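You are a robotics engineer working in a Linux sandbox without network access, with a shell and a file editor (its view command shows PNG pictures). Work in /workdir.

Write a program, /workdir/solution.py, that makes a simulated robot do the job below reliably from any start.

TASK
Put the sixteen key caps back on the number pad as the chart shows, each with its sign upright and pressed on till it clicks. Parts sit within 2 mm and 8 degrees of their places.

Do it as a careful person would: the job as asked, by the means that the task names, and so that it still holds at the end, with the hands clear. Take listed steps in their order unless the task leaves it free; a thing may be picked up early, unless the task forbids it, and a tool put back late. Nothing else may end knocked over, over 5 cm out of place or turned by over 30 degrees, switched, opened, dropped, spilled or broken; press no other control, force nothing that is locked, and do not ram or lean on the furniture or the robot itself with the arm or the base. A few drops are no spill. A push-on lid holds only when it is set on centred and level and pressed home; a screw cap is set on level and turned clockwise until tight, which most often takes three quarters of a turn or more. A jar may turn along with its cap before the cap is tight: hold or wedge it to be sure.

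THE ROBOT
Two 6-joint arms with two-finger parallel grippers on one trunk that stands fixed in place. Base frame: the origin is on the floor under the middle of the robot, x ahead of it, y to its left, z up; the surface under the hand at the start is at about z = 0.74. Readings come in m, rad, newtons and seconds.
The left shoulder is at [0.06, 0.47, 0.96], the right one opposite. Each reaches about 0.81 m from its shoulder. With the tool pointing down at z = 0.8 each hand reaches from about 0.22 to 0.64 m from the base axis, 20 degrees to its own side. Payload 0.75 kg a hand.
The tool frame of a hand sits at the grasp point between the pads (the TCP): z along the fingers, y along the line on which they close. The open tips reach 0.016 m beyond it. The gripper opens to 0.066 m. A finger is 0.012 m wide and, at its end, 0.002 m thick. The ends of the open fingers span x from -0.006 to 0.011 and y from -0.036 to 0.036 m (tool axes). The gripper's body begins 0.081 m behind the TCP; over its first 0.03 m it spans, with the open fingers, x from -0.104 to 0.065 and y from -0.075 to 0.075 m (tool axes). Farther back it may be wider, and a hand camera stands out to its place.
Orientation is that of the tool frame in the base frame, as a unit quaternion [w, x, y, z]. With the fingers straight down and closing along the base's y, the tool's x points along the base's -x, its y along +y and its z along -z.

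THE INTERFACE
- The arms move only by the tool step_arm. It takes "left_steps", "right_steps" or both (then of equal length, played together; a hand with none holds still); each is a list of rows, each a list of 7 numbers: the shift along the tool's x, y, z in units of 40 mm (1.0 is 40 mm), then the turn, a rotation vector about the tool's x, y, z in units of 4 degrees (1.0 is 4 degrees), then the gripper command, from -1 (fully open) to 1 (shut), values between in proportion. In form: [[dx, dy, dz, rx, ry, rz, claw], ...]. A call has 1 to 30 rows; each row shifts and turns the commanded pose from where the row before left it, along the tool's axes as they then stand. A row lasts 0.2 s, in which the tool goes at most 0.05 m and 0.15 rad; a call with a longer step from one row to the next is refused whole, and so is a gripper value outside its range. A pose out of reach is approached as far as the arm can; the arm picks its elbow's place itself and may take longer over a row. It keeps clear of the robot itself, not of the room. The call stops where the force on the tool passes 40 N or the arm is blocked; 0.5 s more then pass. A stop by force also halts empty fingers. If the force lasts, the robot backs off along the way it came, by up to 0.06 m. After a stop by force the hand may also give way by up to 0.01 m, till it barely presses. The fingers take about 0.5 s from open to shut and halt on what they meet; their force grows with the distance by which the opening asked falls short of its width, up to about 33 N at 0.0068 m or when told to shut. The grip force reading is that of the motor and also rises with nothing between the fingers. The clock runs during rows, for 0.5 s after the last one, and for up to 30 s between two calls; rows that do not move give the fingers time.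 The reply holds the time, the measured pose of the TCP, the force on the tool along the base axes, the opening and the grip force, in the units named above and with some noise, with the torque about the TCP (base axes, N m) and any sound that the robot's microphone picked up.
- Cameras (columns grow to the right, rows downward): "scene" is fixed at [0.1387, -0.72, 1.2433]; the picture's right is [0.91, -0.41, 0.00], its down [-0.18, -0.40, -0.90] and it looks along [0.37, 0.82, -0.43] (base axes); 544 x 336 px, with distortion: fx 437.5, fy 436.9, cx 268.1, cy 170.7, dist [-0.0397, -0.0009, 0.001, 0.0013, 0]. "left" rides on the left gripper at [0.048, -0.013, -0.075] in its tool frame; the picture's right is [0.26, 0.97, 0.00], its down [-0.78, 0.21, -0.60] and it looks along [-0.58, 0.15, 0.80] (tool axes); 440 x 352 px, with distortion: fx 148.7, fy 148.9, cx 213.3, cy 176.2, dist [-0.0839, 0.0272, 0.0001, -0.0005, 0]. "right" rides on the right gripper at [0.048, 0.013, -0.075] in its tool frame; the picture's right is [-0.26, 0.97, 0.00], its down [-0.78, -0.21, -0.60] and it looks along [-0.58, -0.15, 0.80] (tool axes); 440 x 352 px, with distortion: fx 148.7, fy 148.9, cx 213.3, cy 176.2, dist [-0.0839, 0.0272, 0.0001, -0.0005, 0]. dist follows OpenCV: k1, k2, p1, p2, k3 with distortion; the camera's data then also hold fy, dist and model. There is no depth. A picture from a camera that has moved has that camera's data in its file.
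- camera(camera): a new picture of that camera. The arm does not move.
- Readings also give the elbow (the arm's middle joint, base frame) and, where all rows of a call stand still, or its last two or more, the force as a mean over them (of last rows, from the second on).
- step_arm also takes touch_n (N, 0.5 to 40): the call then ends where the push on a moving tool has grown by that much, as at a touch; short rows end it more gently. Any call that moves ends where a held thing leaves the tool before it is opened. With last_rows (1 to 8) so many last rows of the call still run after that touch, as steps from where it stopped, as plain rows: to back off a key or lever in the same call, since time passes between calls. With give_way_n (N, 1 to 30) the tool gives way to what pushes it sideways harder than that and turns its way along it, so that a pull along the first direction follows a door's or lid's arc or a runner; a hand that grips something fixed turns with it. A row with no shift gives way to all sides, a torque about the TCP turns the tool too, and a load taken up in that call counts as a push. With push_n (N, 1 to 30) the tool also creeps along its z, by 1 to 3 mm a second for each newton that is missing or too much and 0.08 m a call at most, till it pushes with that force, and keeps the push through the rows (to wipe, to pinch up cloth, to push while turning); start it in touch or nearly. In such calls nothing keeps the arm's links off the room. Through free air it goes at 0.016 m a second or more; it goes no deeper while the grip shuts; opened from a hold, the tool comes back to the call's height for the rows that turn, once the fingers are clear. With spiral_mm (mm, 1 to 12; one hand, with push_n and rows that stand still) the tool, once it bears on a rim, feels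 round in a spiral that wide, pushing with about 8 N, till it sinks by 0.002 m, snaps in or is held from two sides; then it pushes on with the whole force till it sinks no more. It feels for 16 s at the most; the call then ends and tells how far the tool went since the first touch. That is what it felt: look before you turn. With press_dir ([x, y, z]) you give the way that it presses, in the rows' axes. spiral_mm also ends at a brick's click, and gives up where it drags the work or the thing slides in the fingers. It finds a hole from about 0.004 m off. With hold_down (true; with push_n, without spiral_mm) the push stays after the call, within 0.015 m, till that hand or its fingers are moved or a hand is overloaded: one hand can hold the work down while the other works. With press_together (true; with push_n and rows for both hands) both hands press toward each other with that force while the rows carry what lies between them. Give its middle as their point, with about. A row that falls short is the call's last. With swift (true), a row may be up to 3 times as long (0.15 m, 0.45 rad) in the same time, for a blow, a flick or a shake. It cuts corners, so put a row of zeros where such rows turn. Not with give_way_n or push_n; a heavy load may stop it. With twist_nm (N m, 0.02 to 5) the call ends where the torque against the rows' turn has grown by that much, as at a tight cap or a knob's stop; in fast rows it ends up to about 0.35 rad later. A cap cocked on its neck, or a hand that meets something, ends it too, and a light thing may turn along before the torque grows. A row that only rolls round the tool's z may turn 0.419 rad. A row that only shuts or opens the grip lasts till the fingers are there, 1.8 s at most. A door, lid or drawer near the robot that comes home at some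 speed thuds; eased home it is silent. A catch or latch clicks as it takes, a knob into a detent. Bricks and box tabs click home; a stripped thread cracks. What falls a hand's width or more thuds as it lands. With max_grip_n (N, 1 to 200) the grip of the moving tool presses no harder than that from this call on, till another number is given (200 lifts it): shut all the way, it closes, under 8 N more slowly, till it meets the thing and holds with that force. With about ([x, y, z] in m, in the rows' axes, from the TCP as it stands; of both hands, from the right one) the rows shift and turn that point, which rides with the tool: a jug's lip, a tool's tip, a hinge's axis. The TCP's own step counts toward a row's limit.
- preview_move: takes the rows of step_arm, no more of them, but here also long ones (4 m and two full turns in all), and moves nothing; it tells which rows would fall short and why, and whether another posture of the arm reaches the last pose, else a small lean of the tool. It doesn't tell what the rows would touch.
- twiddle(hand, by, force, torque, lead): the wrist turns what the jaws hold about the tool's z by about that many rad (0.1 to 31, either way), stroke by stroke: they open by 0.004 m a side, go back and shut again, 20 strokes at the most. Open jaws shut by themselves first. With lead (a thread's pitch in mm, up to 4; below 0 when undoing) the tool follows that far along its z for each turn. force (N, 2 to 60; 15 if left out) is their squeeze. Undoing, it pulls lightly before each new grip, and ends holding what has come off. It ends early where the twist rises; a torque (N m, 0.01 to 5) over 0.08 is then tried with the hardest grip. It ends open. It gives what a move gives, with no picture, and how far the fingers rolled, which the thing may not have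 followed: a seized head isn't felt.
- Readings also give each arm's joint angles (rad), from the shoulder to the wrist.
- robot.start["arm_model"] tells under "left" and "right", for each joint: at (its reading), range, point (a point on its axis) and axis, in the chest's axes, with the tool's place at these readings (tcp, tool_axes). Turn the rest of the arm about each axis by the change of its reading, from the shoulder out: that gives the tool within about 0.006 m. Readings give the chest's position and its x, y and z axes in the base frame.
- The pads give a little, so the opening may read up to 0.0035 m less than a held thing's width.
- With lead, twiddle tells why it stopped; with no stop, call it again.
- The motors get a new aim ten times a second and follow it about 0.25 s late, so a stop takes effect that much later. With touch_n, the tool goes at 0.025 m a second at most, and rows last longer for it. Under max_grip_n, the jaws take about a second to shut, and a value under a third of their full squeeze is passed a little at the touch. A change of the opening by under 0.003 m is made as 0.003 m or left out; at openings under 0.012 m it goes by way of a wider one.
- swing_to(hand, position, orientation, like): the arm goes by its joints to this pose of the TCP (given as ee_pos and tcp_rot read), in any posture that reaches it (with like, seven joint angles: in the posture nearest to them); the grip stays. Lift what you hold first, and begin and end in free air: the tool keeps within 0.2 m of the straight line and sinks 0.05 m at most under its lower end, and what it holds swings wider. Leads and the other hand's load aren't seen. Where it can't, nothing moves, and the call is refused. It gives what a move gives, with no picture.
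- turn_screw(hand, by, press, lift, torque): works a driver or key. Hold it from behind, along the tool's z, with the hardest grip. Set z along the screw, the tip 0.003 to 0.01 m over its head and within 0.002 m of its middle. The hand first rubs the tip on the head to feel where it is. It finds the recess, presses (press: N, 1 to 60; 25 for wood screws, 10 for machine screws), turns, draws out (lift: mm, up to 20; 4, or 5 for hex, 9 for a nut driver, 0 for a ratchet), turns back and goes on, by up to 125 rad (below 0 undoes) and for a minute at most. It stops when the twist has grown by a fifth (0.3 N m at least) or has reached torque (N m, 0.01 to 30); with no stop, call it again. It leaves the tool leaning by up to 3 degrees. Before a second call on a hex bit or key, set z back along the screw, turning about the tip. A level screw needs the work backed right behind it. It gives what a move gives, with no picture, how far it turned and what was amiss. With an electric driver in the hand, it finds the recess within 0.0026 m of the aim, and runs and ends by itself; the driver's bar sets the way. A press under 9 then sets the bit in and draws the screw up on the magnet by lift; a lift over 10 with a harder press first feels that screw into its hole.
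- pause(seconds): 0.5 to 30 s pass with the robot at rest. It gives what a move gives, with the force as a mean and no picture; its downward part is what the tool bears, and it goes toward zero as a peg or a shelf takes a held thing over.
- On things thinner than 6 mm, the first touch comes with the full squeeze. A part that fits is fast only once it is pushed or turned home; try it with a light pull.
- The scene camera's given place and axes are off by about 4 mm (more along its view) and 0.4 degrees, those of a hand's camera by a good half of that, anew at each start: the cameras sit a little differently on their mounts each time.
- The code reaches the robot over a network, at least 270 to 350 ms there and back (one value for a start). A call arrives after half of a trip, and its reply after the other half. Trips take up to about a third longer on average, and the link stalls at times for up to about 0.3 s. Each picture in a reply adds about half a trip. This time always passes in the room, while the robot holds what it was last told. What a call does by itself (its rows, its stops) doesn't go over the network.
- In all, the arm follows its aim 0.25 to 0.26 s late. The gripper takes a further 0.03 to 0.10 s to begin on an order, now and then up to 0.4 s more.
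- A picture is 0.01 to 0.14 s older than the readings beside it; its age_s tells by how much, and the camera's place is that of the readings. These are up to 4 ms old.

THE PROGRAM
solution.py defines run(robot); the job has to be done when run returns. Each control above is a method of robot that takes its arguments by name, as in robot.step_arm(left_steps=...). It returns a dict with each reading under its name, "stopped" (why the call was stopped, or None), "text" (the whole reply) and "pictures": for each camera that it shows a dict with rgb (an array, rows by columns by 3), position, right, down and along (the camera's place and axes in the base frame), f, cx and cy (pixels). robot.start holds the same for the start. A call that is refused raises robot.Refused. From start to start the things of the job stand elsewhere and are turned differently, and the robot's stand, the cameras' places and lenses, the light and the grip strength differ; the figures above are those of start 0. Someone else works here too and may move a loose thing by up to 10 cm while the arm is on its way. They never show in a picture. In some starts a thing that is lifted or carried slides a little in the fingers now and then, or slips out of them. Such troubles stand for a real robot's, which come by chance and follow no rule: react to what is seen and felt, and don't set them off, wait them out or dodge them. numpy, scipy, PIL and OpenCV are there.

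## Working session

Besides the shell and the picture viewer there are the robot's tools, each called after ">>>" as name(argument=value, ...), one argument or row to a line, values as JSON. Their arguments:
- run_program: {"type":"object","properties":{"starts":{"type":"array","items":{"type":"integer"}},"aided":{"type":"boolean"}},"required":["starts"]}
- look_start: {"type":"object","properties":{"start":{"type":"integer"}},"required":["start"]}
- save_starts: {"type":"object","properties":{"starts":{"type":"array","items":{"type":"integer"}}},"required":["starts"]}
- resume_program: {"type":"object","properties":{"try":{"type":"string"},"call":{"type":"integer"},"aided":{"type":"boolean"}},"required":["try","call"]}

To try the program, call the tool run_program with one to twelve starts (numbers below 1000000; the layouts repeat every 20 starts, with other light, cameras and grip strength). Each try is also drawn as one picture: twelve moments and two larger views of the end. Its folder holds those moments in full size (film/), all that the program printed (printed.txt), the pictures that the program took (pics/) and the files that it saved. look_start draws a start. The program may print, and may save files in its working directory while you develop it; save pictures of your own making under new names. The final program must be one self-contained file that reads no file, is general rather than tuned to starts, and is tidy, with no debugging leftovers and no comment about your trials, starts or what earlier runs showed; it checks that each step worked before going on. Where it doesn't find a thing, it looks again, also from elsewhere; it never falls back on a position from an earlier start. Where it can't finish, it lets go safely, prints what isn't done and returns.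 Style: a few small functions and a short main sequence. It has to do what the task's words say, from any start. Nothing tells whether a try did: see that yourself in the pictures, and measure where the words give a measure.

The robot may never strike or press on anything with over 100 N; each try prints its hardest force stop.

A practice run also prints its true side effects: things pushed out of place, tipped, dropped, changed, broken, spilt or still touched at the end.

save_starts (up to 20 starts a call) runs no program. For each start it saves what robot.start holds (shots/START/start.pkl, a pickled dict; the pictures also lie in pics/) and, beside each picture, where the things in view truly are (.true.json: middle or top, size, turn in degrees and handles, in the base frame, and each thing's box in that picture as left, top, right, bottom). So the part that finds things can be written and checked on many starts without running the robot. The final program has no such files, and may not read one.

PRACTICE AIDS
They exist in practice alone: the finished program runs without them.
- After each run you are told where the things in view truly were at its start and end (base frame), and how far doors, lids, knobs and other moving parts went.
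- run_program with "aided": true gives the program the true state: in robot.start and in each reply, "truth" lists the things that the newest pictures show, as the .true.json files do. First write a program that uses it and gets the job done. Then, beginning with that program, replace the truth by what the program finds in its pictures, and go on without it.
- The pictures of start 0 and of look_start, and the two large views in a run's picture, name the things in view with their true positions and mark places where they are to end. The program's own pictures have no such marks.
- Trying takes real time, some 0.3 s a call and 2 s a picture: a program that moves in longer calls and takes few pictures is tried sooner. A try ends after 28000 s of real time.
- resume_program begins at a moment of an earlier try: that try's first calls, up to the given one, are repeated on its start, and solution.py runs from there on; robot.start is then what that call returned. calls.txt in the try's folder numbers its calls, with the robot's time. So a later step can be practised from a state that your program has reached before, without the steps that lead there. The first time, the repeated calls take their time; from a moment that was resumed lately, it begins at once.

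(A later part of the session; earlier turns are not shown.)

```bash
cd /workdir; cat my/stray.py; cat my/arm.py
```

```text
# ---------------------------------------------------------------- a cap that lies askew

TONES = np.array([(0.3, 0.5, 0.2), (1.5, -1.5, 0), (1, 1, -2)])  # lightness, redness and yellowness, from log colours
UNLIKE = 0.5  # tones that differ by this much are wholly unlike
FARTHEST = 115  # no cap is sought beyond this x, where the chart stands


def misfit(view, parts):
    """Compare a picture with the known parts. Gives, for each pixel: its tones, how far they are from
    the expected ones (shadows and the plate's gleam hardly count), and the height of what it should show."""
    body = np.array([corners for corners, _ in parts])
    corners = moved(inv(view.place), body)
    ground = view.on_level(np.indices(view.hidden.shape, np.float32)[::-1].transpose(1, 2, 0).copy(), 0)
    labels = on_mat(ground).reshape(view.hidden.shape).astype(np.float32)
    heights = (labels - 1) * MAT_HEIGHT
    for i, facing in painting_order(body, corners):
        for face in np.nonzero(facing)[0]:
            view.paint(labels, corners[i, FACES[face]], int(6 * (parts[i][1] if parts[i][1] in (DARK, RED) else 6 + i) + face), 1)
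            view.paint(heights, corners[i, FACES[face]], body[i, FACES[face], 2].mean(), 1)
    hidden = np.pad(view.hidden[2:-2, 2:-2], 2, constant_values=255) > 0
    labels[hidden], heights[hidden] = -1, 999
    tones = (np.log(cv2.GaussianBlur(view.rgb, (0, 0), 0.6) + 25) @ TONES.T).astype(np.float32)
    expected = np.zeros_like(tones)
    for label in np.unique(labels):
        expected[labels == label] = np.median(tones[labels == label], axis=0)
    mat = np.median(tones[labels == labels[(labels == 0) | (labels == 1)].max()], axis=0)
    excess = np.where(hidden[..., None], 0, tones - expected)
    expected += (cv2.medianBlur((excess * 100 + 128).clip(0, 255).astype(np.uint8), 55) - 128.0) / 100
    expected = cv2.GaussianBlur(expected, (0, 0), 0.8)
    beyond = tones - np.clip(tones, cv2.erode(expected, None), cv2.dilate(expected, None))
    beyond[(beyond[..., 0] < 0) | (abs(heights - PLATE) < 0.2), 0] *= 0.1
    beyond[labels // 6 == RED, 1:] = beyond[labels // 6 == RED, 1:].clip(max=0)
    return np.dstack([tones - mat, abs(beyond).max(-1).clip(0, UNLIKE), heights])


class Fitter:
    """Rates poses of a key's cap by how much better they explain some pictures than the known parts alone."""

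    def __init__(self, views, parts, key):
        self.key, self.clues = key, [(view, misfit(view, parts)) for view in views]
        quads = (cap_block(UNITS[key]) + (0, 0, CAP_HEIGHT / 2))[FACES]
        shares = np.linspace(0.1, 0.9, 5)
        rows = quads[:, None, :2] + shares[:, None, None] * (quads[:, None, :1:-1] - quads[:, None, :2])
        self.points = (rows[:, :, :1] + shares[:, None] * (rows[:, :, 1:] - rows[:, :, :1])).reshape(6, -1, 3)
        self.areas = np.cross(quads[:, 2] - quads[:, 0], quads[:, 3] - quads[:, 1]) / 2
        self.ring = (norm(quads[5, 0]) + 4) * np.array([(np.cos(angle), np.sin(angle), 0) for angle in np.arange(20) * np.pi / 10])
        self.marked = abs(self.points[..., :2]).max(-1) < 4.5
        self.hull = np.vstack([*self.points, *quads[[0, 5]]])
        self.relief = (on_mat(np.indices((800, 800)).transpose(1, 2, 0) - 400) - np.float32(1)) * MAT_HEIGHT
        for corners, _ in sorted(parts, key=lambda part: part[0][4, 2]):
            cv2.fillConvexPoly(self.relief, np.round(corners[4:, 1::-1] + 400).astype(np.int32), corners[4, 2])

    def rate(self, states):
        """Each state is x, y, a height over what the cap rests on, and a rotation vector. Gives ratings and middles."""
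        turns = Rotation.from_rotvec(states[:, 3:]).as_matrix().transpose(0, 2, 1)
        hull = self.hull @ turns + states[:, None, :3] * (1, 1, 0)
        ground = self.relief[tuple(np.round(hull[..., :2] + 400).astype(int).clip(0, 799).transpose(2, 0, 1))]
        middles = np.c_[states[:, :2], (ground - hull[..., 2]).max(1) + states[:, 2]]
        points = (self.points.reshape(-1, 3) @ turns + middles[:, None]).astype(np.float32)
        areas, rating = self.areas @ turns, 0
        darkest = 0.5 * areas[..., 2] / norm(areas, axis=-1) - 0.3
        for view, clue in self.clues:
            seen, around = (sample(clue, view.pixels(moved(inv(view.place), where)), cv2.INTER_LINEAR) for where in (points, middles[:, None] + self.ring))
            seen, sight = seen.reshape(len(states), 6, -1, 5), view.place[:3, 3] - middles
            facing = (areas @ (sight / norm(sight, axis=1, keepdims=True))[..., None]).clip(0)
            weights = facing * (points[..., 2].reshape(len(states), 6, -1) > seen[..., 4] - 2) / seen.shape[2]
            plain = weights * ~self.marked
            mean = (plain[..., None] * seen[..., :3]).sum(2) / (plain.sum(2)[..., None] + 1e-9)
            mean[..., 0] = np.maximum(mean[..., 0], darkest)
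            uneven = abs(seen[..., :3] - mean[:, :, None]).max(-1).clip(0, UNLIKE)
            clutter = 0.05 + np.average(around[..., 3], axis=1, weights=(around[..., 4] < 500) + 0.01)
            rating += (weights * (seen[..., 3] - clutter[:, None, None]) - plain * uneven).sum((1, 2))
        return rating / len(self.clues) - 1.5 * (middles[:, 2] - ground.max(1) - CAP_HEIGHT / 2).clip(0) - 3 * abs(states[:, 2]), middles

    def improve(self, states, scales, rng):
        for scale in scales:
            steps = rng.normal(size=(len(states), 40, 6)) * (3, 3, 1, 0.5, 0.5, 0.5) * scale * np.linspace(0, 1, 40)[:, None]
            steps, tried = steps.reshape(-1, 6), np.repeat(states, 40, axis=0)
            tried = np.c_[tried[:, :3] + steps[:, :3], (Rotation.from_rotvec(steps[:, 3:]) * Rotation.from_rotvec(tried[:, 3:])).as_rotvec()]
            states = tried[self.rate(tried)[0].reshape(-1, 40).argmax(1) + np.arange(0, len(tried), 40)]
        return states[np.argsort(-self.rate(states)[0])]

    def marks(self, pose):
        """How well the pictures show the sign and the socket where a cap at this pose has them."""
        total = 0
        for (view, _), (face, on_top) in itertools.product(self.clues, ((pose, True), (flipped(pose), False))):
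            sight = (view.place - face)[:3, 3]
            scores = read_sign(view, face, UNITS[self.key])
            if scores is not None:
                score = scores[list(SIGNS).index(self.key)].max() if on_top else read_socket(view, face)
                total += (score - 0.55) * max(0, face[:3, 2] @ sight / norm(sight) - 0.2)
        return total / len(self.clues)

    def suspects(self, centre, reach):
        """The few places within reach of a centre where the pictures differ most from the known parts."""
        places = np.round(centre).astype(int) + np.mgrid[-reach:reach:2, -reach:reach:2].reshape(2, -1).T
        places = places.clip(-380, (FARTHEST, 380))
        points = np.c_[places, cv2.dilate(self.relief, np.ones((15, 15)))[tuple(places.T + 400)] + CAP_HEIGHT / 2]
        total = 0
        for view, clue in self.clues:
            odd = cv2.GaussianBlur(np.dstack([clue[..., 3], np.ones_like(clue[..., 3])]) * (clue[..., 4:] < 500), (0, 0), 5)
            total += sample(odd, view.pixels(moved(inv(view.place), points))[None], cv2.INTER_LINEAR)[0]
        oddness = total[:, 0] / (total[:, 1] + 1)
        for _ in range(6):
            yield (place := places[oddness.argmax()])
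            oddness[norm(places - place, axis=1) < 14] = -1

    def search(self, centre, reach):
        """The best pose within reach of a place, and its rating."""
        rng, starts = np.random.default_rng(0), []
        for place in self.suspects(centre, reach):
            states = np.c_[place + rng.normal(0, 4, (1200, 2)), np.zeros(1200), Rotation.random(1200, rng).as_rotvec()]
            starts.extend(states[np.argsort(-self.rate(states)[0])[:7]])
        states = self.improve(np.array(starts), np.geomspace(2, 0.5, 7), rng)[:12]
        upturned = Rotation.from_rotvec(states[:, 3:]) * Rotation.from_rotvec((np.pi, 0, 0))
        states = self.improve(np.vstack([states, np.c_[states[:, :3], upturned.as_rotvec()]]), np.geomspace(0.8, 0.06, 12), rng)
        ratings, middles = self.rate(states)
        poses = [frame(at, state[3:]) @ up(CAP_HEIGHT / 2) for at, state in zip(middles, states)]
        ratings += 25 * np.array([self.marks(pose) for pose in poses])
        self.all = sorted(zip(ratings, poses), key=lambda x: -x[0])  #dev
        return poses[ratings.argmax()], ratings.max()


# ---------------------------------------------------------------- the arms

POSTURE = np.array([0.8, 0.7, 1.3, -0.4, 0.8, -2.1])  # joints of a hand that leans forward with its camera ahead
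STIFFNESS = np.array([100, 280, 200, 50, 90, 10])  # N m per rad
READY = np.array([3, 12, 2.5, 6, 8, 8]) / 1000  # how readily each joint makes a small correction, rad
TABLE = 745  # rough height of the mat in the base frame
TRAVEL, HIGH = 44, 60  # height of the fingertips between places, and while a cap may lie on top of others
DRIFT = np.array([0.001] * 6 + [0.3, 0.3, 0.3, 0.002])  # how far the joints' zeros and the pad's place wander between looks
SHARPEST = np.array([0.15, 0.15, 0.3, 0.004, 0.004, 0.002])  # the most that one picture tells about the pad's pose


class Trouble(Exception):
    """A step did not work out."""


class Arm:
    """One arm, moved in the pad's frame. Pictures of the pad keep its joints' zero offsets up to date."""

    def __init__(self, robot, side):
        self.robot, self.side = robot, side
        model = robot.start['arm_model'][side]
        chest = frame(np.array(robot.start['chest position']) * 1000, np.array(robot.start['chest axes']).T)
        self.used = np.any(model['axis'], axis=1)
        axes = np.array(model['axis'])[self.used] @ chest[:3, :3].T
        self.axes, self.points = axes / norm(axes, axis=1, keepdims=True), moved(chest, np.array(model['point'])[self.used] * 1000)
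        self.rest, self.limits = np.array(model['at'])[self.used], np.array(model['range'])[self.used]
        self.rest_pose = chest @ frame(np.array(model['tcp']) * 1000, Rotation.from_matrix(np.array(model['tool_axes']).T).as_matrix())
        self.offsets, self.pad = np.zeros(6), np.eye(4)
        self.doubt = np.diag(np.r_[0.015, 0.01, 0.01, 0.04, 0.04, 0.06, 30, 30, 10, 0.3] ** 2)
        self.aim, self.claw, self.clicked, self.looks = None, -1.0, False, 0
        self.mount, self.camera = np.eye(4), None
        self.take(robot.start)

    def chain(self, joints):
        """The tool's pose in the base frame at these joint angles, and its Jacobian."""
        pose, axes, points = np.eye(4), [], []
        for axis, point, angle in zip(self.axes, self.points, joints - self.rest):
            axes.append(pose[:3, :3] @ axis)
            points.append(moved(pose, point))
            turn = cv2.Rodrigues(axis * angle)[0]
            pose = pose @ frame(point - turn @ point, turn)
        pose = pose @ self.rest_pose
        return pose, np.hstack([np.cross(axes, pose[:3, 3] - points), axes]).T

    def joints_for(self, goal, near):
        joints = near + self.offsets
        for _ in range(40):
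            pose, jacobian = self.chain(joints)
            step = np.linalg.lstsq(jacobian, gap(self.pad @ goal, pose), rcond=None)[0]
            joints = joints + step * np.r_[[min(1, 0.3 / (abs(step[:5]).max() + 1e-9))] * 5, 1]
            if abs(step).max() < 1e-4:
                if joints[4] < 0:
                    joints += (0, 0, 0, np.pi, -2 * joints[4], np.pi)
                return (joints - self.offsets + np.pi) % (2 * np.pi) - np.pi
        raise Trouble('a pose is out of reach')

    def reaches(self, *goals):
        """Whether the arm gets to these poses with room to spare, neither stretched out nor with a straight wrist."""
        try:
            joints = np.array([self.joints_for(goal, POSTURE) for goal in goals])
        except Trouble:
            return False
        least = np.maximum(self.limits[:, 0] + 0.1, (-9, -9, 0.5, -1.7, 0.2, -9))
        most = np.minimum(self.limits[:, 1] - 0.06, (9, 9, 9, 1.7, 9, 9))
        return bool(((least < joints) & (joints < most)).all())

    def pose_at(self, joints):
        return inv(self.pad) @ self.chain(joints + self.offsets)[0]

    @property
    def pose(self):
        return self.pose_at(self.joints)

    @property
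    def tip(self):
        return moved(self.pose, TIP)

    def fuse(self, joints, read):
        """Sharpen the coarse readings of the joints with the reading of the tool's pose."""
        pose, jacobian = self.chain(joints)
        weights = 1 / np.array([0.1, 0.1, 0.1, 0.001, 0.001, 0.001]) ** 2
        self.joints = joints + np.linalg.solve(jacobian.T * weights @ jacobian + np.eye(6) / 0.0008 ** 2, jacobian.T @ (weights * gap(read, pose)))

    def take(self, reply):
        w, x, y, z = reply[self.side + '_tcp_rot']
        self.read = frame(np.array(reply[self.side + '_ee_pos']) * 1000, Rotation.from_quat((x, y, z, w)).as_matrix())
        self.fuse(np.array(reply[self.side + '_joint angles'])[self.used], self.read)
        self.opening = reply[self.side + '_opening'] * 1000
        self.force = reply[self.side + '_contact_force'][2]  #dev
        self.clicked |= any(sound in str(reply.get('heard')) for sound in ('snap', 'click'))

    def move(self, control, may_stop=False, **arguments):
        """Call one of the robot's controls and take in its readings."""
        try:
            reply = control(**arguments)
        except self.robot.Refused as refusal:
            self.aim = None
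            raise Trouble(f'a move was refused: {refusal}') from refusal
        self.take(reply)
        if reply['stopped']:
            self.aim = None
            if not may_stop:
                raise Trouble(reply['stopped'])

    def ahead(self, joints, way):
        """The joints' aims that bring them to rest at these angles, against gravity and friction, coming this way."""
        lever = -self.chain(joints)[1][2, 1]
        rising, falling = np.array([(-4.5, 8.5, 0, -0.5, -2, -6), (4.5, 5 + 0.053 * lever, 18, 6, 4, 6)]) / 1000
        return joints - (rising + falling) / 2 - way * (rising - falling) / 2

    def swing(self, joints, may_stop=False):
        self.aim, goal = joints, self.chain(joints)[0]
        x, y, z, w = Rotation.from_matrix(goal[:3, :3]).as_quat()
        self.move(self.robot.swing_to, may_stop, hand=self.side, position=(goal[:3, 3] / 1000).tolist(), orientation=[w, x, y, z],
                  like=np.insert(joints, np.argmin(self.used), 0).tolist())

    def rows(self, *aims):
        """The rows that lead from the joints' last aim through these aims."""
        if self.aim is None:
            self.swing(self.ahead(self.joints, 0))
        rows, last = [], self.chain(self.aim)[0]
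        for aim in aims:
            start, goal = last, self.chain(aim)[0]
            parts = int(max(norm(gap(goal, start)[:3]) / 48, norm(gap(goal, start)[3:]) / 0.14)) + 1
            for part in range(parts):
                reached = between(start, goal, (part + 1) / parts)
                step, last = twist(inv(last) @ reached), reached
                rows.append([*(step[:3] / 40).tolist(), *(np.degrees(step[3:]) / 4).tolist(), self.claw])
        self.aim = aims[-1]
        return rows

    def play(self, rows, **options):
        for first in range(0, len(rows), 30):
            self.move(self.robot.step_arm, **{self.side + '_steps': rows[first:first + 30]}, **options)

    def send(self, *aims):
        self.play(self.rows(*aims))

    def go(self, *goals, newtons=0):
        """Move along straight lines through these poses, slowing toward each."""
        start, joints, aims = self.pose, self.joints, []
        for goal in goals:
            first, way = joints, self.joints_for(goal, POSTURE) - joints
            count = int(max(norm(gap(goal, start)[:3]) / 25, abs(way).max() / 0.1)) + 2
            for share in np.sin(np.linspace(0, np.pi / 2, count + 1)[1:]):
                pose = frame(between(start, goal, share)[:3, 3], self.pose_at(first + share * way)[:3, :3])
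                last, joints = joints, self.joints_for(pose, first + share * way)
                aims.append(self.ahead(joints, np.sign(joints - last) * np.clip(abs(joints - first) / 0.0015, 0, 1)))
            start = goal
        self.send(*aims, *[aims[-1] + self.bearing(newtons)] * bool(newtons))
        note('go', self.side, miss=gap(goal, self.pose)[:3], dq=(joints - first) * 1000, err=(self.joints - joints) * 1000, lag=(self.joints - self.aim) * 1000, q=joints)  #dev

    def correction(self, goal, point):
        """Aims for a small move that puts a point of the tool where the goal has it, sparing the joints that stick most."""
        pose, jacobian = self.chain(self.joints + self.offsets)
        goal = self.pad @ goal
        jacobian[:3] += np.cross(jacobian[3:].T, pose[:3, :3] @ point).T
        error = np.r_[moved(goal, point) - moved(pose, point), gap(goal, pose)[3:]]
        weights = 1 / np.array([0.1, 0.1, 0.2, 0.012, 0.012, 0.012]) ** 2
        step = np.linalg.solve(jacobian.T * weights @ jacobian + np.diag(READY ** -2), jacobian.T @ (weights * error))
        way = np.where(abs(step) > 0.0005, np.sign(step), 0)
        aim = self.ahead(self.joints + step, way)
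        self.step = step  #dev
        return np.where(way * (self.aim + step - aim) > 0, self.aim + step, aim)

    def settle(self, goal, point, slack):
        """Correct in free air till a point of the tool is within the slack (x, y, z) of where the goal has it."""
        for _ in range(8):
            if norm((moved(goal, point) - moved(self.pose, point)) / slack) < 1:
                return
            before = self.joints  #dev
            self.swing(self.correction(goal, point))
            note('go', 'nudge', miss=moved(goal, point) - moved(self.pose, point), dq=self.step * 1000, err=(self.joints - before - self.step) * 1000, lag=(self.joints - self.aim) * 1000, q=self.joints)  #dev

    def bearing(self, newtons):
        """How much farther the joints must aim to bear straight down with this force."""
        return -self.chain(self.joints)[1][2] * newtons / 1000 / STIFFNESS

    def press(self, newtons, search):
        """Press straight down, feeling round so many mm for a way in, then ease off; True if it has clicked."""
        way = self.chain(self.joints)[1][:3] @ self.bearing(1) * (0.7, 0.7, 1)
        self.play([[0] * 6 + [self.claw]] * 2, may_stop=True, push_n=newtons, spiral_mm=search,
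                  press_dir=(way / norm(way) @ self.read[:3, :3]).tolist())
        if not self.clicked:
            note('harder')  #dev
            self.swing(self.ahead(self.joints, np.sign(self.bearing(1))) + self.bearing(newtons), may_stop=True)
        self.swing(self.ahead(self.joints, 0), may_stop=True)
        return self.clicked

    def jaws(self, opening, now=True, **options):
        """Set the fingers' opening: now, with the arm at rest, or along with the next move."""
        rows = self.rows(self.ahead(self.joints, 0)) if now else []
        self.claw = float(np.clip(1 - opening / 33, -1, 1))
        if now:
            self.play(rows + [[0] * 6 + [self.claw]], **options)

    def picture(self):
        reply = self.robot.camera(camera=self.side)
        view = View(reply['pictures'][self.side])
        self.looks += 1
        self.mount = between(self.mount, inv(self.read) @ view.place, 1 / self.looks)
        self.fuse(self.joints, view.place @ inv(self.mount))
        view.place = self.pose @ (self.mount if self.camera is None else self.camera)
        return view

    def rates(self, point):
        """How a pose of the hand at this point changes with the joints' zero offsets and with the pad's place."""
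        pose, jacobian = self.chain(self.joints + self.offsets)
        jacobian[:3] += np.cross(jacobian[3:].T, moved(self.pad, point) - pose[:3, 3]).T
        shift = np.vstack([np.c_[np.eye(3), np.cross((0, 0, 1), point)], np.diag((0, 0, 0, 1))[1:]])
        return np.hstack([np.kron(np.eye(2), self.pad[:3, :3].T) @ jacobian, -shift])

    def update(self, rates, error, doubt):
        """A Kalman step for the joints' zero offsets and the pad's place."""
        self.doubt += np.diag(DRIFT ** 2)
        gain = self.doubt @ rates.T @ inv(rates @ self.doubt @ rates.T + doubt)
        change = gain @ error
        self.doubt -= gain @ rates @ self.doubt
        self.offsets += change[:6]
        self.pad = self.pad @ frame(change[6:9], (0, 0, change[9]))

    def learn(self, view, pad, doubt):
        self.update(self.rates(np.zeros(3)), -twist(pad), 4 * doubt + np.diag(SHARPEST ** 2))
        view.place = self.pose @ self.camera

    def touched(self, height):
        """Take bearings from the fingertips resting on a level of this height."""
        note('touch', tip=self.tip, F=self.force)  #dev
        self.update(self.rates(self.tip)[2:3], [height - self.tip[2]], 0.1 ** 2)

    def look(self, mounted, held=None):
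        """Take a picture, mark what the gripper and the held cap hide, and take bearings from the pad."""
        view = self.picture()
        for hull, side in itertools.product(GRIPPER, (1, -1)):
            view.paint(view.hidden, moved(inv(self.camera), (hull + (0, self.opening / 2, 0)) * (1, side, 1)), 255, 3)
        if held is not None:
            view.paint(view.hidden, moved(inv(self.camera), held), 255, 7)
        pad, fit, doubt = track(view, pad_blocks(mounted), np.eye(4), (4, 4, 3, 0.02, 0.02, 0.02), search=5, least=60)
        note('pad', quiet=True, d=deg(twist(pad)), fit=fit, n=len(track.last[0]))  #dev
        if fit > 0.6:
            self.learn(view, pad, doubt)
        LOG.append(('view', self.side, dict(place=view.place, camera=self.camera, opening=self.opening, mounted=set(mounted), held=held, q=fit)))  #dev
        return view

    def park(self):
        side = np.sign(self.points[0, 1])
        goal = inv(self.pad) @ leaning((370, 270 * side, TABLE + 130), 5)
        if self.camera is None:
            self.swing(self.joints_for(goal, POSTURE))
        elif norm(gap(goal, self.pose)[:3]) > 30:
            self.go(raised(self.pose, HIGH), goal)

    def calibrate(self):
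        """Find where the camera sits, from the fingers in its picture, then find the pad."""
        side, fingers = np.sign(self.points[0, 1]), 0
        for x, y, z in ((370, 60, 140), (330, 120, 130), (400, 0, 170), (340, 200, 150), (430, 100, 190), (400, -60, 120)):
            self.swing(self.joints_for(leaning((x, y * side, TABLE + z), 25), POSTURE))
            view = self.picture()
            dark, view.layers[DARK] = view.layers[DARK], -view.rgb[..., 0] - view.rgb[..., 1]
            tool, fit, _ = track(view, finger_blocks(self.opening), self.pose, (3, 3, 3, 0.003, 0.003, 0.003), search=8)
            if fit > fingers:
                fingers, self.camera = fit, inv(tool) @ view.place
            note('fingers', d=deg(twist(inv(self.pose) @ tool)), fit=fit)  #dev
            view.place, view.layers[DARK] = self.pose @ self.camera, dark
            pad = find_pad(view, TABLE) if fingers > 0.8 else None
            if pad is not None:
                pad, fit, doubt = track(view, pad_blocks({'Num'}), pad, (10, 10, 8, 0.05, 0.05, 0.05), search=6)
                note('pad', w=deg(twist(pad)), fit=fit)  #dev
                if fit > 0.7:
                    self.pad = frame(pad[:3, 3], (0, 0, twist(pad)[5]))
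                    return self.learn(view, inv(self.pad) @ pad, doubt)
        self.camera = None
        raise Trouble(f'the {self.side} hand does not find the pad')
```

```bash
cd /workdir; cat my/job.py; cat my/spy.py
```

```text
# ---------------------------------------------------------------- the loose caps

class Cap:
    """A cap that stands on the mat: where it was last seen, and the mean of what its sign looked like."""

    def __init__(self, pose, units):
        self.pose, self.units, self.fit = pose, units, 0.0
        self.scores, self.weight = np.zeros((len(SIGNS), 4)), 1e-9

    @property
    def clear(self):
        return self.scores.max() > 0.65

    def follow(self, view):
        """Find the cap near its known place, and read its sign; False if it is not there."""
        pose, self.fit, _ = track(view, [(cap_block(self.units), CAP)], self.pose, (4, 4, 0.3, 0.003, 0.003, 0.15))
        scores = read_sign(view, pose, self.units)
        if self.fit < 0.55 or (abs(pose[:2, 3]) < CASE / 2 + 5).all():
            return False
        if scores is not None and read_socket(view, pose) > max(0.7, scores.max()):
            return False
        self.pose = frame((*pose[:2, 3], CAP_HEIGHT), (0, 0, heading(pose)))
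        if scores is not None:
            weight = scores.max() ** 8 * (100 / norm((pose - view.place)[:3, 3])) ** 4
            self.weight += weight
            self.scores += (scores - self.scores) * weight / self.weight
        return True


class Mat:
    """What is known of the loose caps. For each key, last is the pose its cap was left in; at first, its seat."""

    def __init__(self):
        self.caps, self.last, self.tumbled = [], {key: seat(key) for key in SIGNS}, set()

    def update(self, view):
        """Follow the known caps that are in sight, forget those that are gone, and add new ones."""
        for cap in list(self.caps):
            near = norm((cap.pose - view.place)[:2, 3]) < 130
            if near and view.patch(cap.pose, np.arange(-11, 12, 2))[1].all() and not cap.follow(view):
                note('forget', at=cap.pose[:2, 3], fit=cap.fit)  #dev
                self.caps.remove(cap)
        for pose, units in bright_spots(view):
            cap, rivals = Cap(pose, units), self.around(pose)
            if all(sum(other.units) != sum(units) for other in rivals) and cap.follow(view) and all(cap.fit > other.fit for other in rivals):
                self.forget(pose)
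                self.caps.append(cap)

    def around(self, pose):
        return [cap for cap in self.caps if norm((pose - cap.pose)[:2, 3]) < 14]

    def forget(self, pose):
        self.caps = [cap for cap in self.caps if cap not in self.around(pose)]

    def merits(self, cap, key):
        """How well a cap suits a key in each quarter turn. Between signs that look alike, the way it was left decides."""
        agreement = np.cos(heading(cap.pose) - heading(self.last[key]) + np.arange(4) * np.pi / 2)
        stayed = norm((cap.pose - self.last[key])[:2, 3]) < 14
        return cap.scores[list(SIGNS).index(key)] + (0.004 if key in self.tumbled else 0.02) * (agreement - 1) + 0.1 * stayed

    def upright(self, cap, key):
        return cap.pose @ yawed(90 * self.merits(cap, key).argmax())

    def names(self, keys):
        """Share the keys out among the caps by their signs; an unclear sign counts only when no cap is missing."""
        merits = np.array([[self.merits(cap, key).max() for key in keys] for cap in self.caps]).reshape(len(self.caps), len(keys))
        pairs = zip(*linear_sum_assignment((merits - 0.3).clip(0), maximize=True))
        whole = len(self.caps) == len(keys)
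        return {keys[k]: self.caps[c] for c, k in pairs if merits[c, k] > (0.3 if whole else max(0.7, self.caps[c].scores.max() - 0.06))}


# ---------------------------------------------------------------- grips

SHALLOW, DEEP = 3.4, 5.5  # how far the fingertips reach down a cap's sides, to mount it and to move it on the mat
LEANS = {lean: leaning((0, 0, 0), lean) for lean in range(-40, 37)}
SPOTS = [(-85, y) for y in (25, 0, 50, -25, 75, -50, -75)] + [(x, y) for y in (-90, 90, -130, 130, -170) for x in (-35, 35, -85, 0)]


class Obstacles:
    """The pad and the caps, each part taken as its bounding box."""

    def __init__(self, mounted, caps):
        blocks = [(np.eye(4), corners) for corners, _ in pad_blocks(mounted)] + [(cap.pose, cap_block(cap.units)) for cap in caps]
        poses, corners = map(np.array, zip(*blocks))
        self.inverses, self.lows, self.highs = inv(poses), corners.min(1)[:, None], corners.max(1)[:, None]

    def clearance(self, points):
        local = points @ self.inverses[:, :3, :3].transpose(0, 2, 1) + self.inverses[:, None, :3, 3]
        return norm(np.maximum(self.lows - local, local - self.highs).clip(0), axis=-1).min()

    def room(self, hand, opening):
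        """How far the fingers and the lower edges of the gripper's body stay off everything."""
        fingers = np.array([corners for corners, _ in finger_blocks(opening)]).reshape(2, 2, 4, 3)
        fingers = np.concatenate([fingers, (fingers + np.roll(fingers, 1, axis=2)) / 2], axis=2)
        body = np.linspace([(-104, -75, -81), (65, -75, -81)], [(-104, 75, -81), (65, 75, -81)], 20).reshape(-1, 3)
        points = moved(hand, np.vstack([np.linspace(fingers[:, 0], fingers[:, 1], 12).reshape(-1, 3), body]))
        return min(self.clearance(points), points[:, 2].min() + 3, points[-len(body):, 2].min() - 8)


class Grip:
    """A way to hold a key's cap: by which arm, and with the cap at which pose in the tool frame."""

    def __init__(self, arm, key, cap):
        self.arm, self.key, self.cap, self.body = arm, key, cap, cap_block(UNITS[key])
        self.width = np.ptp(moved(cap, self.body)[:, 1])

    def hand(self, cap):
        return cap @ inv(self.cap)

    def reaches(self, cap):
        return self.arm.reaches(self.hand(cap), raised(self.hand(cap), HIGH))

    def opening(self, cap, obstacles):
        """The widest fair opening at which the fingers round a cap at this pose clear all else, or None."""
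        return next((self.width + spare for spare in (14, 9, 5) if obstacles.room(self.hand(cap), self.width + spare) > spare / 5), None)

    def resting(self, least_lean=-40):
        """The held cap's pose on the mat at the origin, as nearly upright as the hand can lean."""
        corners = np.vstack([self.body, moved(inv(self.cap), finger_blocks(self.width)[0][0])])
        poses = [hand @ self.cap for lean, hand in LEANS.items() if lean >= least_lean]
        pose = min(poses, key=lambda pose: np.arccos(np.clip(pose[2, 2], -1, 1)) + 0.015 * np.ptp(self.body @ pose[2, :3]))
        return frame(turn=(0, 0, -heading(pose))) @ frame((*-middle(pose)[:2], -moved(pose, corners)[:, 2].min())) @ pose

    def free_spot(self, obstacles):
        """A place for the held cap on the mat: with its sign up, or if it must lie on its side, with its top to the arm."""
        spots = [at for at in SPOTS if obstacles.clearance(moved(frame((*at, CAP_HEIGHT)), self.body)) > 10]
        for resting, yaw, at in itertools.product(map(self.resting, (-40, -25, 0, 25)), sorted(range(-180, 180, 20), key=abs), spots):
            spot = yawed(yaw, (*at, 0)) @ resting
            again = leaning((*at, 5), 30, np.degrees(np.arctan2(-spot[1, 2], -spot[0, 2])))
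            if self.opening(spot, obstacles) and self.reaches(spot) and (spot[2, 2] > 0.55 or self.arm.reaches(again)):
                return spot
        raise Trouble('no place on the mat is free and in reach')


def plain_grips(arms, key, cap, obstacles, quarters, leans):
    """Grips for a cap that stands at this pose, the plainest first, each with the pose to aim at and the opening."""
    for quarter, lean, skew, arm in itertools.product(quarters, leans, (0, -8, 8, -16, 16), arms):
        grip, aimed = Grip(arm, key, inv(yawed(90 * quarter) @ leaning((-1, 0, -SHALLOW), lean))), cap @ yawed(skew)
        if abs(skew) <= 16 / max(UNITS[key]) and grip.reaches(aimed) and (opening := grip.opening(up(SHALLOW - CAP_HEIGHT) @ aimed, obstacles)):
            yield grip, aimed, opening


def stray_grip(arms, key, cap, obstacles):
    """The best grip for a cap that lies anyhow, the pose to aim at, and the opening."""
    options, centre = [], middle(cap)
    for axis, lean, roll, skew in itertools.product([*cap[:3, :3].T, *-cap[:3, :3].T], (35, 45, 25, 12), (0, -15, 15, -28, 28), (0, -13, 13)):
        level = frame(centre) @ yawed(np.degrees(np.arctan2(-axis[0], axis[1])) + skew)
        hand = level @ frame(turn=(np.radians(roll), 0, 0)) @ leaning((0, 0, 0), lean)
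        swivel = -np.cross(axis, hand[:3, 1])
        arm = next((arm for arm in arms if norm(swivel) < 0.4 and arm.reaches(hand, raised(hand, HIGH))), None)
        if arm is None:
            continue
        aimed = frame(centre, swivel) @ frame(-centre) @ cap
        merit = 1.5 * Grip(arm, key, inv(hand) @ aimed).resting()[2, 2] - 6 * norm(swivel) - abs(lean - 33) / 30 - abs(roll) / 40
        for ahead, rise, spare in itertools.product((0, -3, 3), (-2, 0, 1.7, 4.5), (14, 9, 5, 2)):
            if rise < 2 or abs(cap[2, 2]) < 0.55:
                grip = Grip(arm, key, inv(frame(level[:3, :3] @ (ahead, 0, rise)) @ hand) @ aimed)
                options.append((merit - abs(ahead) / 8 - rise / 5, spare, grip, aimed))
    best, choice = -np.inf, None
    for merit, spare, grip, aimed in sorted(options, key=lambda option: -option[0]):
        if merit + 1.5 * min(2.5, spare / 2) + spare / 14 > best:
            merit += 1.5 * min(2.5, spare / 2, obstacles.room(grip.hand(aimed), grip.width + spare)) + spare / 14
            if merit > best and obstacles.room(grip.hand(aimed), grip.width + spare) > 0:
                best, choice = merit, (grip, aimed, grip.width + spare)
    if choice is None:
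        raise Trouble('no grip is free and in reach')
    return choice


# ---------------------------------------------------------------- the job

GENTLE, FIRM = 8, 200  # squeeze to carry a cap, whose sides taper, and to press it on; N
ORDER = sorted(SIGNS, key=lambda key: (np.ceil(CHART[key][0]), CHART[key][1]))  # far rows first, each from the left
LOOKOUTS = [(-100, -130), (-35, -140), (-100, 130), (-35, 140), (30, -110), (30, 120), (-140, -40), (-140, 60), (20, 0),
            (-140, -210), (-140, 210), (0, -215), (0, 215), (-190, -130), (-190, 130)]
PATCHES = [(0, 0), (-40, -130), (-40, 130), (-130, 0), (70, -120), (70, 120), (90, 0), (0, -230), (0, 230), (-140, -160), (-140, 160)]


class Job:
    def __init__(self, robot):
        self.arms, self.mat = [Arm(robot, 'right'), Arm(robot, 'left')], Mat()
        self.mounted, self.lost, self.grip, self.patience = {'Num'}, set(), None, 20

    @property
    def missing(self):
        return [key for key in ORDER if key not in self.mounted]

    def cap_of(self, key):
        return self.mat.names(self.missing).get(key)

    def obstacles(self, own=None):
        return Obstacles(self.mounted, [cap for cap in self.mat.caps if cap is not own])

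    def make_room(self, arm):
        for other in self.arms:
            if other is not arm:
                other.park()

    def prepare(self):
        for arm in self.arms:
            self.make_room(arm)
            arm.calibrate()
        self.survey(self.missing)

    def travel(self, arm, goal, *then, newtons=0):
        """Rise, cross over to above a pose, and go on to any further poses."""
        self.make_room(arm)
        height = HIGH if self.lost else TRAVEL
        arm.go(*[raised(arm.pose, height)] * int(arm.tip[2] < height - 5), raised(goal, height), *then, newtons=newtons)

    def peek(self, x, y, leftward):
        """A picture from above a place, or None if no hand gets there."""
        for arm, lean in itertools.product(self.arms[::-1 if leftward else 1], (30, 20, 35, 10)):
            if arm.reaches(goal := leaning((x, y, HIGH if self.lost else TRAVEL), lean)):
                arm.jaws(60, now=False)
                self.travel(arm, goal)
                return arm.look(self.mounted)
        return None

    def survey(self, keys):
        """Look over the mat from one place after another, till the caps of these keys are found."""
        for x, y in LOOKOUTS:
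            if not all(map(self.cap_of, keys)) and (view := self.peek(x, y, y > 50)):
                self.mat.update(view)
                note('survey', x, y, ' '.join(self.mat.names(self.missing)), len(self.mat.caps))  #dev

    def plan(self, key, cap):
        """A grip that takes the cap to its seat, or else one that takes it to a better place on the mat, and that place."""
        pose, obstacles = self.mat.upright(cap, key), self.obstacles(cap)
        for grip, aimed, opening in plain_grips(self.arms, key, pose, obstacles, [0], (30, 25, 35)):
            if abs(heading(pose)) < 1 and grip.reaches(seat(key)):
                return grip, aimed, opening, None
        for grip, aimed, opening in plain_grips(self.arms, key, pose, obstacles, (0, 1, 3, 2), (30, 25, 35, 20, 12)):
            spot = grip.free_spot(obstacles)
            if abs(heading(spot)) < max(0.4, abs(heading(pose)) - 0.3) or norm((spot - pose)[:2, 3]) > 40:
                return grip, aimed, opening, spot
        raise Trouble('no grip is free and in reach')

    def approach(self, key):
        """Bring a hand over the key's cap till a fresh look shows it there; gives the plan for it."""
        for _ in range(5):
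            self.survey([key])
            cap = self.cap_of(key)
            if cap is None:
                break
            expected = cap.pose  #dev
            grip, aimed, _, _ = self.plan(key, cap)
            hand = grip.hand(aimed)
            grip.arm.jaws(grip.width + 30, now=False)
            self.travel(grip.arm, frame(-14 * hand[:3, 0] * (1, 1, 0)) @ hand)
            self.mat.update(grip.arm.look(self.mounted))
            if self.cap_of(key) is cap and not cap.clear:
                self.mat.last[key] = cap.pose
                break
            if self.cap_of(key) is cap and (plan := self.plan(key, cap))[0].arm is grip.arm:
                note('cap', key, d=deg(gap(cap.pose, expected)), at=deg(twist(self.mat.upright(cap, key))), fit=cap.fit, score=cap.scores[list(SIGNS).index(key)], arm=plan[0].arm.side, spot=None if plan[3] is None else deg(twist(plan[3])))  #dev
                return plan
        self.lost.add(key)
        raise Trouble('its cap is not found standing on the mat')

    def pick(self, grip, aimed, opening, goal, slack):
        """Shut the fingers on a cap with the hand at this goal, and lift it."""
        arm = grip.arm
        self.grip = grip
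        for attempt in range(3):
            if attempt:
                arm.jaws(opening)
            arm.settle(goal, TIP, slack)
            before = arm.tip - moved(goal, TIP)  #dev
            arm.jaws(0, max_grip_n=GENTLE)
            note('shut', opening=arm.opening, before=before, tip=arm.tip - moved(goal, TIP), width=grip.width)  #dev
            if abs(arm.tip - moved(goal, TIP))[2] < slack[2] + 0.4:
                break
        self.mat.forget(aimed)
        grip.cap = frame(*(twist(inv(arm.pose) @ grip.hand(aimed)) * (1, 0, 1, 0, 1, 0)).reshape(2, 3)) @ grip.cap
        self.check_hold(grip)
        arm.go(raised(arm.pose, HIGH if self.lost else TRAVEL))

    def pick_to_mount(self, grip, aimed, opening):
        """Take a cap by its upper rim, measured up from a touch on the mat."""
        arm, goal = grip.arm, grip.hand(aimed)
        arm.jaws(opening, now=False)
        arm.go(up(15) @ goal, up(SHALLOW - CAP_HEIGHT - 1) @ goal, newtons=3)
        arm.touched(0)
        arm.go(up(2.5) @ goal)
        self.pick(grip, aimed, opening, goal, (2, 2.5, 0.8))
        self.see_held(grip)

    def pick_to_move(self, grip, aimed, opening):
        goal = up(SHALLOW - DEEP) @ grip.hand(aimed)
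        grip.arm.jaws(opening, now=False)
        grip.arm.go(up(17) @ goal, goal)
        self.pick(grip, aimed, opening, goal, (3, 3, 2))

    def pick_stray(self, grip, aimed, opening):
        arm, goal = grip.arm, grip.hand(aimed)
        back = np.cross(goal[:3, 1], np.cross((0, 0, 1), goal[:3, 1]))
        arm.jaws(60, now=False)
        self.travel(arm, frame(20 * back) @ goal)
        arm.look(self.mounted)
        arm.jaws(opening, now=False)
        arm.go(frame(12 * back) @ goal)
        arm.settle(frame(12 * back) @ goal, TIP, (0.8, 0.8, 2.5))
        arm.send(arm.correction(goal, TIP))
        self.pick(grip, aimed, opening, goal, (1.5, 1.5, 1.2))

    def check_hold(self, grip):
        if not 0.55 * grip.width < grip.arm.opening < grip.width + 6:
            raise Trouble('the fingers do not hold the cap')

    def see_held(self, grip):
        """Check that the cap is in the fingers, and measure how it sits there."""
        arm = grip.arm
        self.check_hold(grip)
        view = arm.look(self.mounted, moved(grip.cap, grip.body))
        ahead, score = find_sign(view, arm.pose @ grip.cap, grip.key)
        note('held', ahead=ahead, score=score, opening=arm.opening)  #dev
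        if score > 0.3:
            grip.cap = grip.cap @ frame((ahead, 0, 0))
            if abs(ahead) > 2:
                raise Trouble('the cap has shifted in the fingers')

    def put_down(self, grip, spot):
        arm = grip.arm
        maybe_drop(self, grip, grip.hand(spot))  #dev
        self.travel(arm, grip.hand(spot), up(-0.5) @ grip.hand(spot), newtons=2)
        note('down', at=deg(gap(arm.pose @ grip.cap, spot)), F=arm.force, opening=arm.opening)  #dev
        self.mat.last[grip.key] = spot
        if grip.key not in self.lost:
            self.mat.caps.append(Cap(spot, UNITS[grip.key]))
        self.let_go(arm, 12, (0, 0, 12))

    def let_go(self, arm, wider, away):
        """Open the fingers, draw them away, and look from above."""
        self.grip = None
        arm.jaws(arm.opening + wider)
        clear = frame(away) @ arm.pose
        arm.go(clear, raised(up(5) @ clear, TRAVEL))
        arm.jaws(60)
        view = arm.look(self.mounted)
        self.mat.update(view)
        return view

    def land(self, grip):
        """Lower the held cap onto its stem, again if it comes down beside it."""
        arm, hover = grip.arm, grip.hand(seat(grip.key, STEM + CAP_HEIGHT + 4.5))
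        maybe_drop(self, grip, hover)  #dev
        self.travel(arm, hover, hover)
        arm.jaws(0, max_grip_n=FIRM)
        for _ in range(4):
            self.see_held(grip)
            foot = moved(grip.cap, (0, 0, -CAP_HEIGHT))
            arm.send(arm.correction(grip.hand(seat(grip.key, SEATED + 2) @ frame((-0.5, 0, 0))), foot))
            miss = moved(arm.pose, foot) - seat(grip.key, STEM)[:3, 3]
            note('land', grip.key, at=miss + (0, 0, 33.1), F=arm.force)  #dev
            if norm(miss[:2]) < 2 and miss[2] < 2:
                return
            arm.go(up(max(3, miss[2] - 1)) @ hover)
            arm.settle(up(3) @ hover, TIP, (1.5, 1.5, 3))
            arm.go(hover)
        raise Trouble('the cap does not come down on its stem')

    def mount(self, grip):
        """Set the held cap on its stem and press till it clicks."""
        grip.arm.clicked = False
        self.land(grip)
        clicked = grip.arm.press(13, 2.5)
        note('pressed', grip.key, at=(grip.arm.pose @ grip.cap)[:3, 3] - seat(grip.key, 0)[:3, 3], F=grip.arm.force, clicked=clicked)  #dev
        if not clicked:
            raise Trouble('the cap does not click onto its stem')
        self.mounted.add(grip.key)
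        view = self.let_go(grip.arm, 3.1, (-6 - 9 * UNITS[grip.key][0], 0, 5))
        self.seated(view, grip.key)  #dev

    def seated(self, view, key):
        """Whether the picture shows the key's cap in its place, with its sign upright."""
        pose, fit, _ = track(view, [(cap_block(UNITS[key]), TOP)], seat(key), (2, 2, 0.3, 0.01, 0.01, 0.1), search=2)
        scores = read_sign(view, pose, UNITS[key])
        note('seated', key, d=deg(gap(pose, seat(key))), fit=fit, score=None if scores is None else scores[list(SIGNS).index(key)])  #dev
        in_place = fit > 0.5 and norm(gap(pose, seat(key)) / (2, 2, 9, 9, 9, 0.14)) < 1
        return in_place and scores is not None and scores[list(SIGNS).index(key), 0] > max(0.6, scores.max() - 0.05)

    def press_home(self, key):
        """Press on a cap that has fallen onto its own stem, with the shut fingertips; True if it clicks."""
        goal = leaning(seat(key, SEATED + 5)[:3, 3], 30)
        arm = next(arm for arm in self.arms if arm.reaches(goal))
        arm.clicked = False
        arm.jaws(0, now=False)
        self.travel(arm, goal, goal)
        arm.settle(goal, TIP, (1.5, 1.5, 2))
        arm.go(up(-4) @ goal)
        clicked = arm.press(13, 1)
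        arm.go(raised(arm.pose, HIGH))
        note('home', key, clicked=clicked)  #dev
        return clicked

    def examine(self, key, centre, reach):
        """Look at a place from several sides. Gives the pictures, and the pose of any cap near it that is not accounted for."""
        offsets = ((-55, -45), (5, -20), (5, 20), (-55, 45), (-85, 0), (-45, 0), (-110, -40), (-110, 40))
        views = list(itertools.islice(filter(None, (self.peek(*np.add(centre, offset), centre[1] > 75) for offset in offsets)), 4))
        known = [(moved(cap.pose, cap_block(cap.units)), CAP) for cap in self.mat.caps if cap.clear]
        pose, rating = Fitter(views, pad_blocks(self.mounted) + known, key).search(centre, reach) if views else (None, 0)
        note('examine', key, centre=np.array(centre), at=None if pose is None else middle(pose), tilt=None if pose is None else np.degrees(np.arccos(pose[2, 2])), rating=rating)  #dev
        LOG.append(('examined', key, dict(centre=centre, reach=reach, known=known, mounted=set(self.mounted), n=len(views), pose=pose)))  #dev
        if rating > 6 and reach > 30 and (rating < 30 or norm(middle(pose)[:2] - centre) > 30):
            return self.examine(key, middle(pose)[:2], 30)
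        return views, pose if rating > 12 else None

    def hunt(self, key):
        """Search for a lost cap, first where it was left. Gives pictures and its pose, or None if it stands on the mat."""
        for count, centre in enumerate([self.mat.last[key][:2, 3], *PATCHES]):
            if count == 2:
                self.survey([key])
            if (cap := self.cap_of(key)) and cap.clear:
                return None
            views, pose = self.examine(key, centre, 100)
            if pose is None:
                continue
            self.mat.forget(pose)
            cap = Cap(frame((*pose[:2, 3], CAP_HEIGHT), (0, 0, np.arctan2(pose[1, 0], pose[0, 0]))), UNITS[key])
            standing = abs(pose[2, 2]) > 0.9 and middle(pose)[2] < 8 and on_mat(middle(pose), 6)
            if not (standing and sum(cap.follow(view) for view in views) and cap.clear):
                turns = [pose @ yawed(yaw) for yaw in range(0, 360, 90 * max(UNITS[key]))]
                self.mat.last[key] = max(turns, key=lambda turned: (turned * self.mat.last[key])[:3, :3].sum(0) @ (*UNITS[key], 1))
                return views, self.mat.last[key]
            self.mat.caps.append(cap)
        raise Trouble('its cap is nowhere to be seen')

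    def rescue(self, key):
        """Bring a lost cap a step nearer to standing on the mat."""
        self.mat.tumbled.add(key)
        found = self.hunt(key)
        if found is None:
            return self.lost.remove(key)
        views, pose = found
        if norm(gap(pose, seat(key))[:3]) < 4 and any(self.seated(view, key) for view in views) and self.press_home(key):
            self.mounted.add(key)
            return self.lost.remove(key)
        grip, aimed, opening = stray_grip(self.arms, key, pose, self.obstacles())
        spot = grip.free_spot(self.obstacles())
        note('stray', key, arm=grip.arm.side, hand=Rotation.from_matrix((grip.hand(aimed) @ frame(turn=(np.pi, 0, 0)))[:3, :3]).as_euler('ZXY', degrees=True), tip=moved(grip.hand(aimed), TIP), width=grip.width, opening=opening, room=self.obstacles().room(grip.hand(aimed), opening), spot=middle(spot), tilt=np.degrees(np.arccos(spot[2, 2])))  #dev
        self.pick_stray(grip, aimed, opening)
        self.put_down(grip, spot)

    def advance(self, key):
        """Take the key's cap to its seat, or if that cannot be done at once, to a better place."""
        if key in self.lost:
            return self.rescue(key)
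        grip, aimed, opening, spot = self.approach(key)
        if spot is None:
            self.pick_to_mount(grip, aimed, opening)
            self.mount(grip)
        else:
            self.pick_to_move(grip, aimed, opening)
            self.put_down(grip, spot)

    def recover(self):
        """After trouble: lay down a cap that is still held, or note where it got lost, and lift the open hand."""
        grip = self.grip
        if grip is None:
            return
        try:
            grip.arm.jaws(0, max_grip_n=GENTLE)
            self.check_hold(grip)
            self.put_down(grip, grip.free_spot(self.obstacles()))
        except Trouble:
            self.grip, self.mat.last[grip.key] = None, grip.arm.pose @ grip.cap
            self.lost.add(grip.key)
            with contextlib.suppress(Trouble):
                grip.arm.jaws(grip.width + 4)
                grip.arm.go(raised(up(5) @ grip.arm.pose, HIGH))

    def work_on(self, key):
        """Go on with a key till its cap is on, or till the same trouble comes up a third time."""
        troubles = []
        for _ in range(14):
            if key in self.mounted or self.patience <= 0 or any(troubles.count(trouble) > 2 for trouble in troubles):
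                return
            try:
                self.advance(key)
            except Trouble as trouble:
                print(f'Key {key}: {trouble}')
                note('TROUBLE', key, str(trouble))  #dev
                troubles.append(str(trouble))
                self.patience -= str(trouble) != 'dropped on purpose'  #dev
                self.patience += 1  #dev
                self.patience -= 1
                self.recover()

    def inspect(self):
        """Look at the pad from several sides; gives the keys whose caps are not seen in place with their signs upright."""
        doubtful = [key for key in ORDER if key in self.mounted]
        for x, y in ((-45, 0), (-15, 20), (-15, -20), (-75, 0), (15, 0)):
            if doubtful and (view := self.peek(x, y, False)):
                doubtful = [key for key in doubtful if not self.seated(view, key)]
        return doubtful


def main(robot):
    job = Job(robot)
    try:
        job.prepare()
        for key in ORDER * 2:
            if key in KEYS:  #dev
                job.work_on(key)
        if doubtful := job.inspect():
            print('Clicked on, but not seen upright in place:', ' '.join(doubtful))
    except Trouble as trouble:
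        print('Giving up:', trouble)
    for arm in job.arms:
        with contextlib.suppress(Trouble):
            arm.park()
    print('Not done: ' + ' '.join(job.missing) if job.missing else 'All sixteen caps have clicked on.')


import pickle as _pickle, time as _time
np.set_printoptions(precision=2, suppress=True, linewidth=200)
LOG = []
KEYS, BUDGET = list(SIGNS), 1300
RNG = np.random.default_rng(5)


def note(*words, quiet=False, **values):
    LOG.append(('note', words, values))
    if words[0] != 'go' and not quiet:
        with open('notes.txt', 'a') as f:
            print('[%d]' % Spy.calls, *words, *(f'{k}={np.round(v, 2) if not isinstance(v, (str, type(None), bool)) else v}' for k, v in values.items()), file=f)


def deg(x):
    return np.r_[x[:3], np.degrees(x[3:])]


class Spy:
    calls = 0

    def __init__(self, robot):
        self.robot, self.start, self.Refused = robot, robot.start, robot.Refused
        LOG.append(('start', {}, self.strip(robot.start)))

    def strip(self, reply):
        out = dict(reply)
        out['pictures'] = {c: {**p, 'rgb': cv2.imencode('.png', p['rgb'])[1]} for c, p in reply['pictures'].items()}
        return out

    def __getattr__(self, name):
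        def call(**args):
            try:
                reply = getattr(self.robot, name)(**args)
            except self.Refused as e:
                note('REFUSED', name, str(e))
                raise
            Spy.calls += 1
            if Spy.calls > BUDGET:
                raise SystemExit('budget')
            LOG.append((name, args, self.strip(reply)))
            extra = {k: v for k, v in reply.items() if not k.startswith(('left', 'right', 'chest', 'time', 'text', 'pictures', 'taken', 'truth')) and v}
            if extra.get('heard', 'snap') != 'snap' or extra.get('stopped') and 'it sank and bears' not in extra['stopped']:
                note('REPLY', name, str(extra.get('heard')), str(extra.get('stopped')))
            return reply
        return call


def run(robot):
    t0 = _time.time()
    try:
        global RNG
        RNG = np.random.default_rng(int(robot.start['pictures']['right']['rgb'].sum()))
        main(Spy(robot))
    except SystemExit as e:
        print('STOPPED', e)
    finally:
        _pickle.dump(LOG, open('log.pkl', 'wb'))
        print('real', round(_time.time() - t0), 'cpu', round(_time.process_time()))


DROP, DROPPED = 0.0, set()


def maybe_drop(job, grip, goal):
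    if grip.key in DROPPED or RNG.random() >= DROP:
        return
    DROPPED.add(grip.key)
    arm = grip.arm
    start, goal = raised(arm.pose, TRAVEL), raised(goal, TRAVEL)
    share = RNG.uniform(0.35, 1.0)
    mid = between(start, goal, share)
    way = (goal - start)[:3, 3] / max(1, norm((goal - start)[:3, 3]))
    speed = RNG.uniform(0, 16)
    if not arm.reaches(frame(-way * 3 * speed) @ mid, mid, frame(way * 2 * speed) @ mid):
        speed = 0
    arm.go(frame(-way * 3 * speed) @ mid)
    step = (arm.pose[:3, :3].T @ way * speed / 40).tolist()
    rows = [[*step, 0, 0, 0, 1.0]] * 2 + [[*step, 0, 0, 0, -1.0]] * 3
    arm.claw = -1.0
    arm.play(rows, may_stop=True)
    arm.aim = None
    note('DROP', grip.key, at=moved(mid, TIP), speed=speed * 5)
    raise Trouble('dropped on purpose')
```

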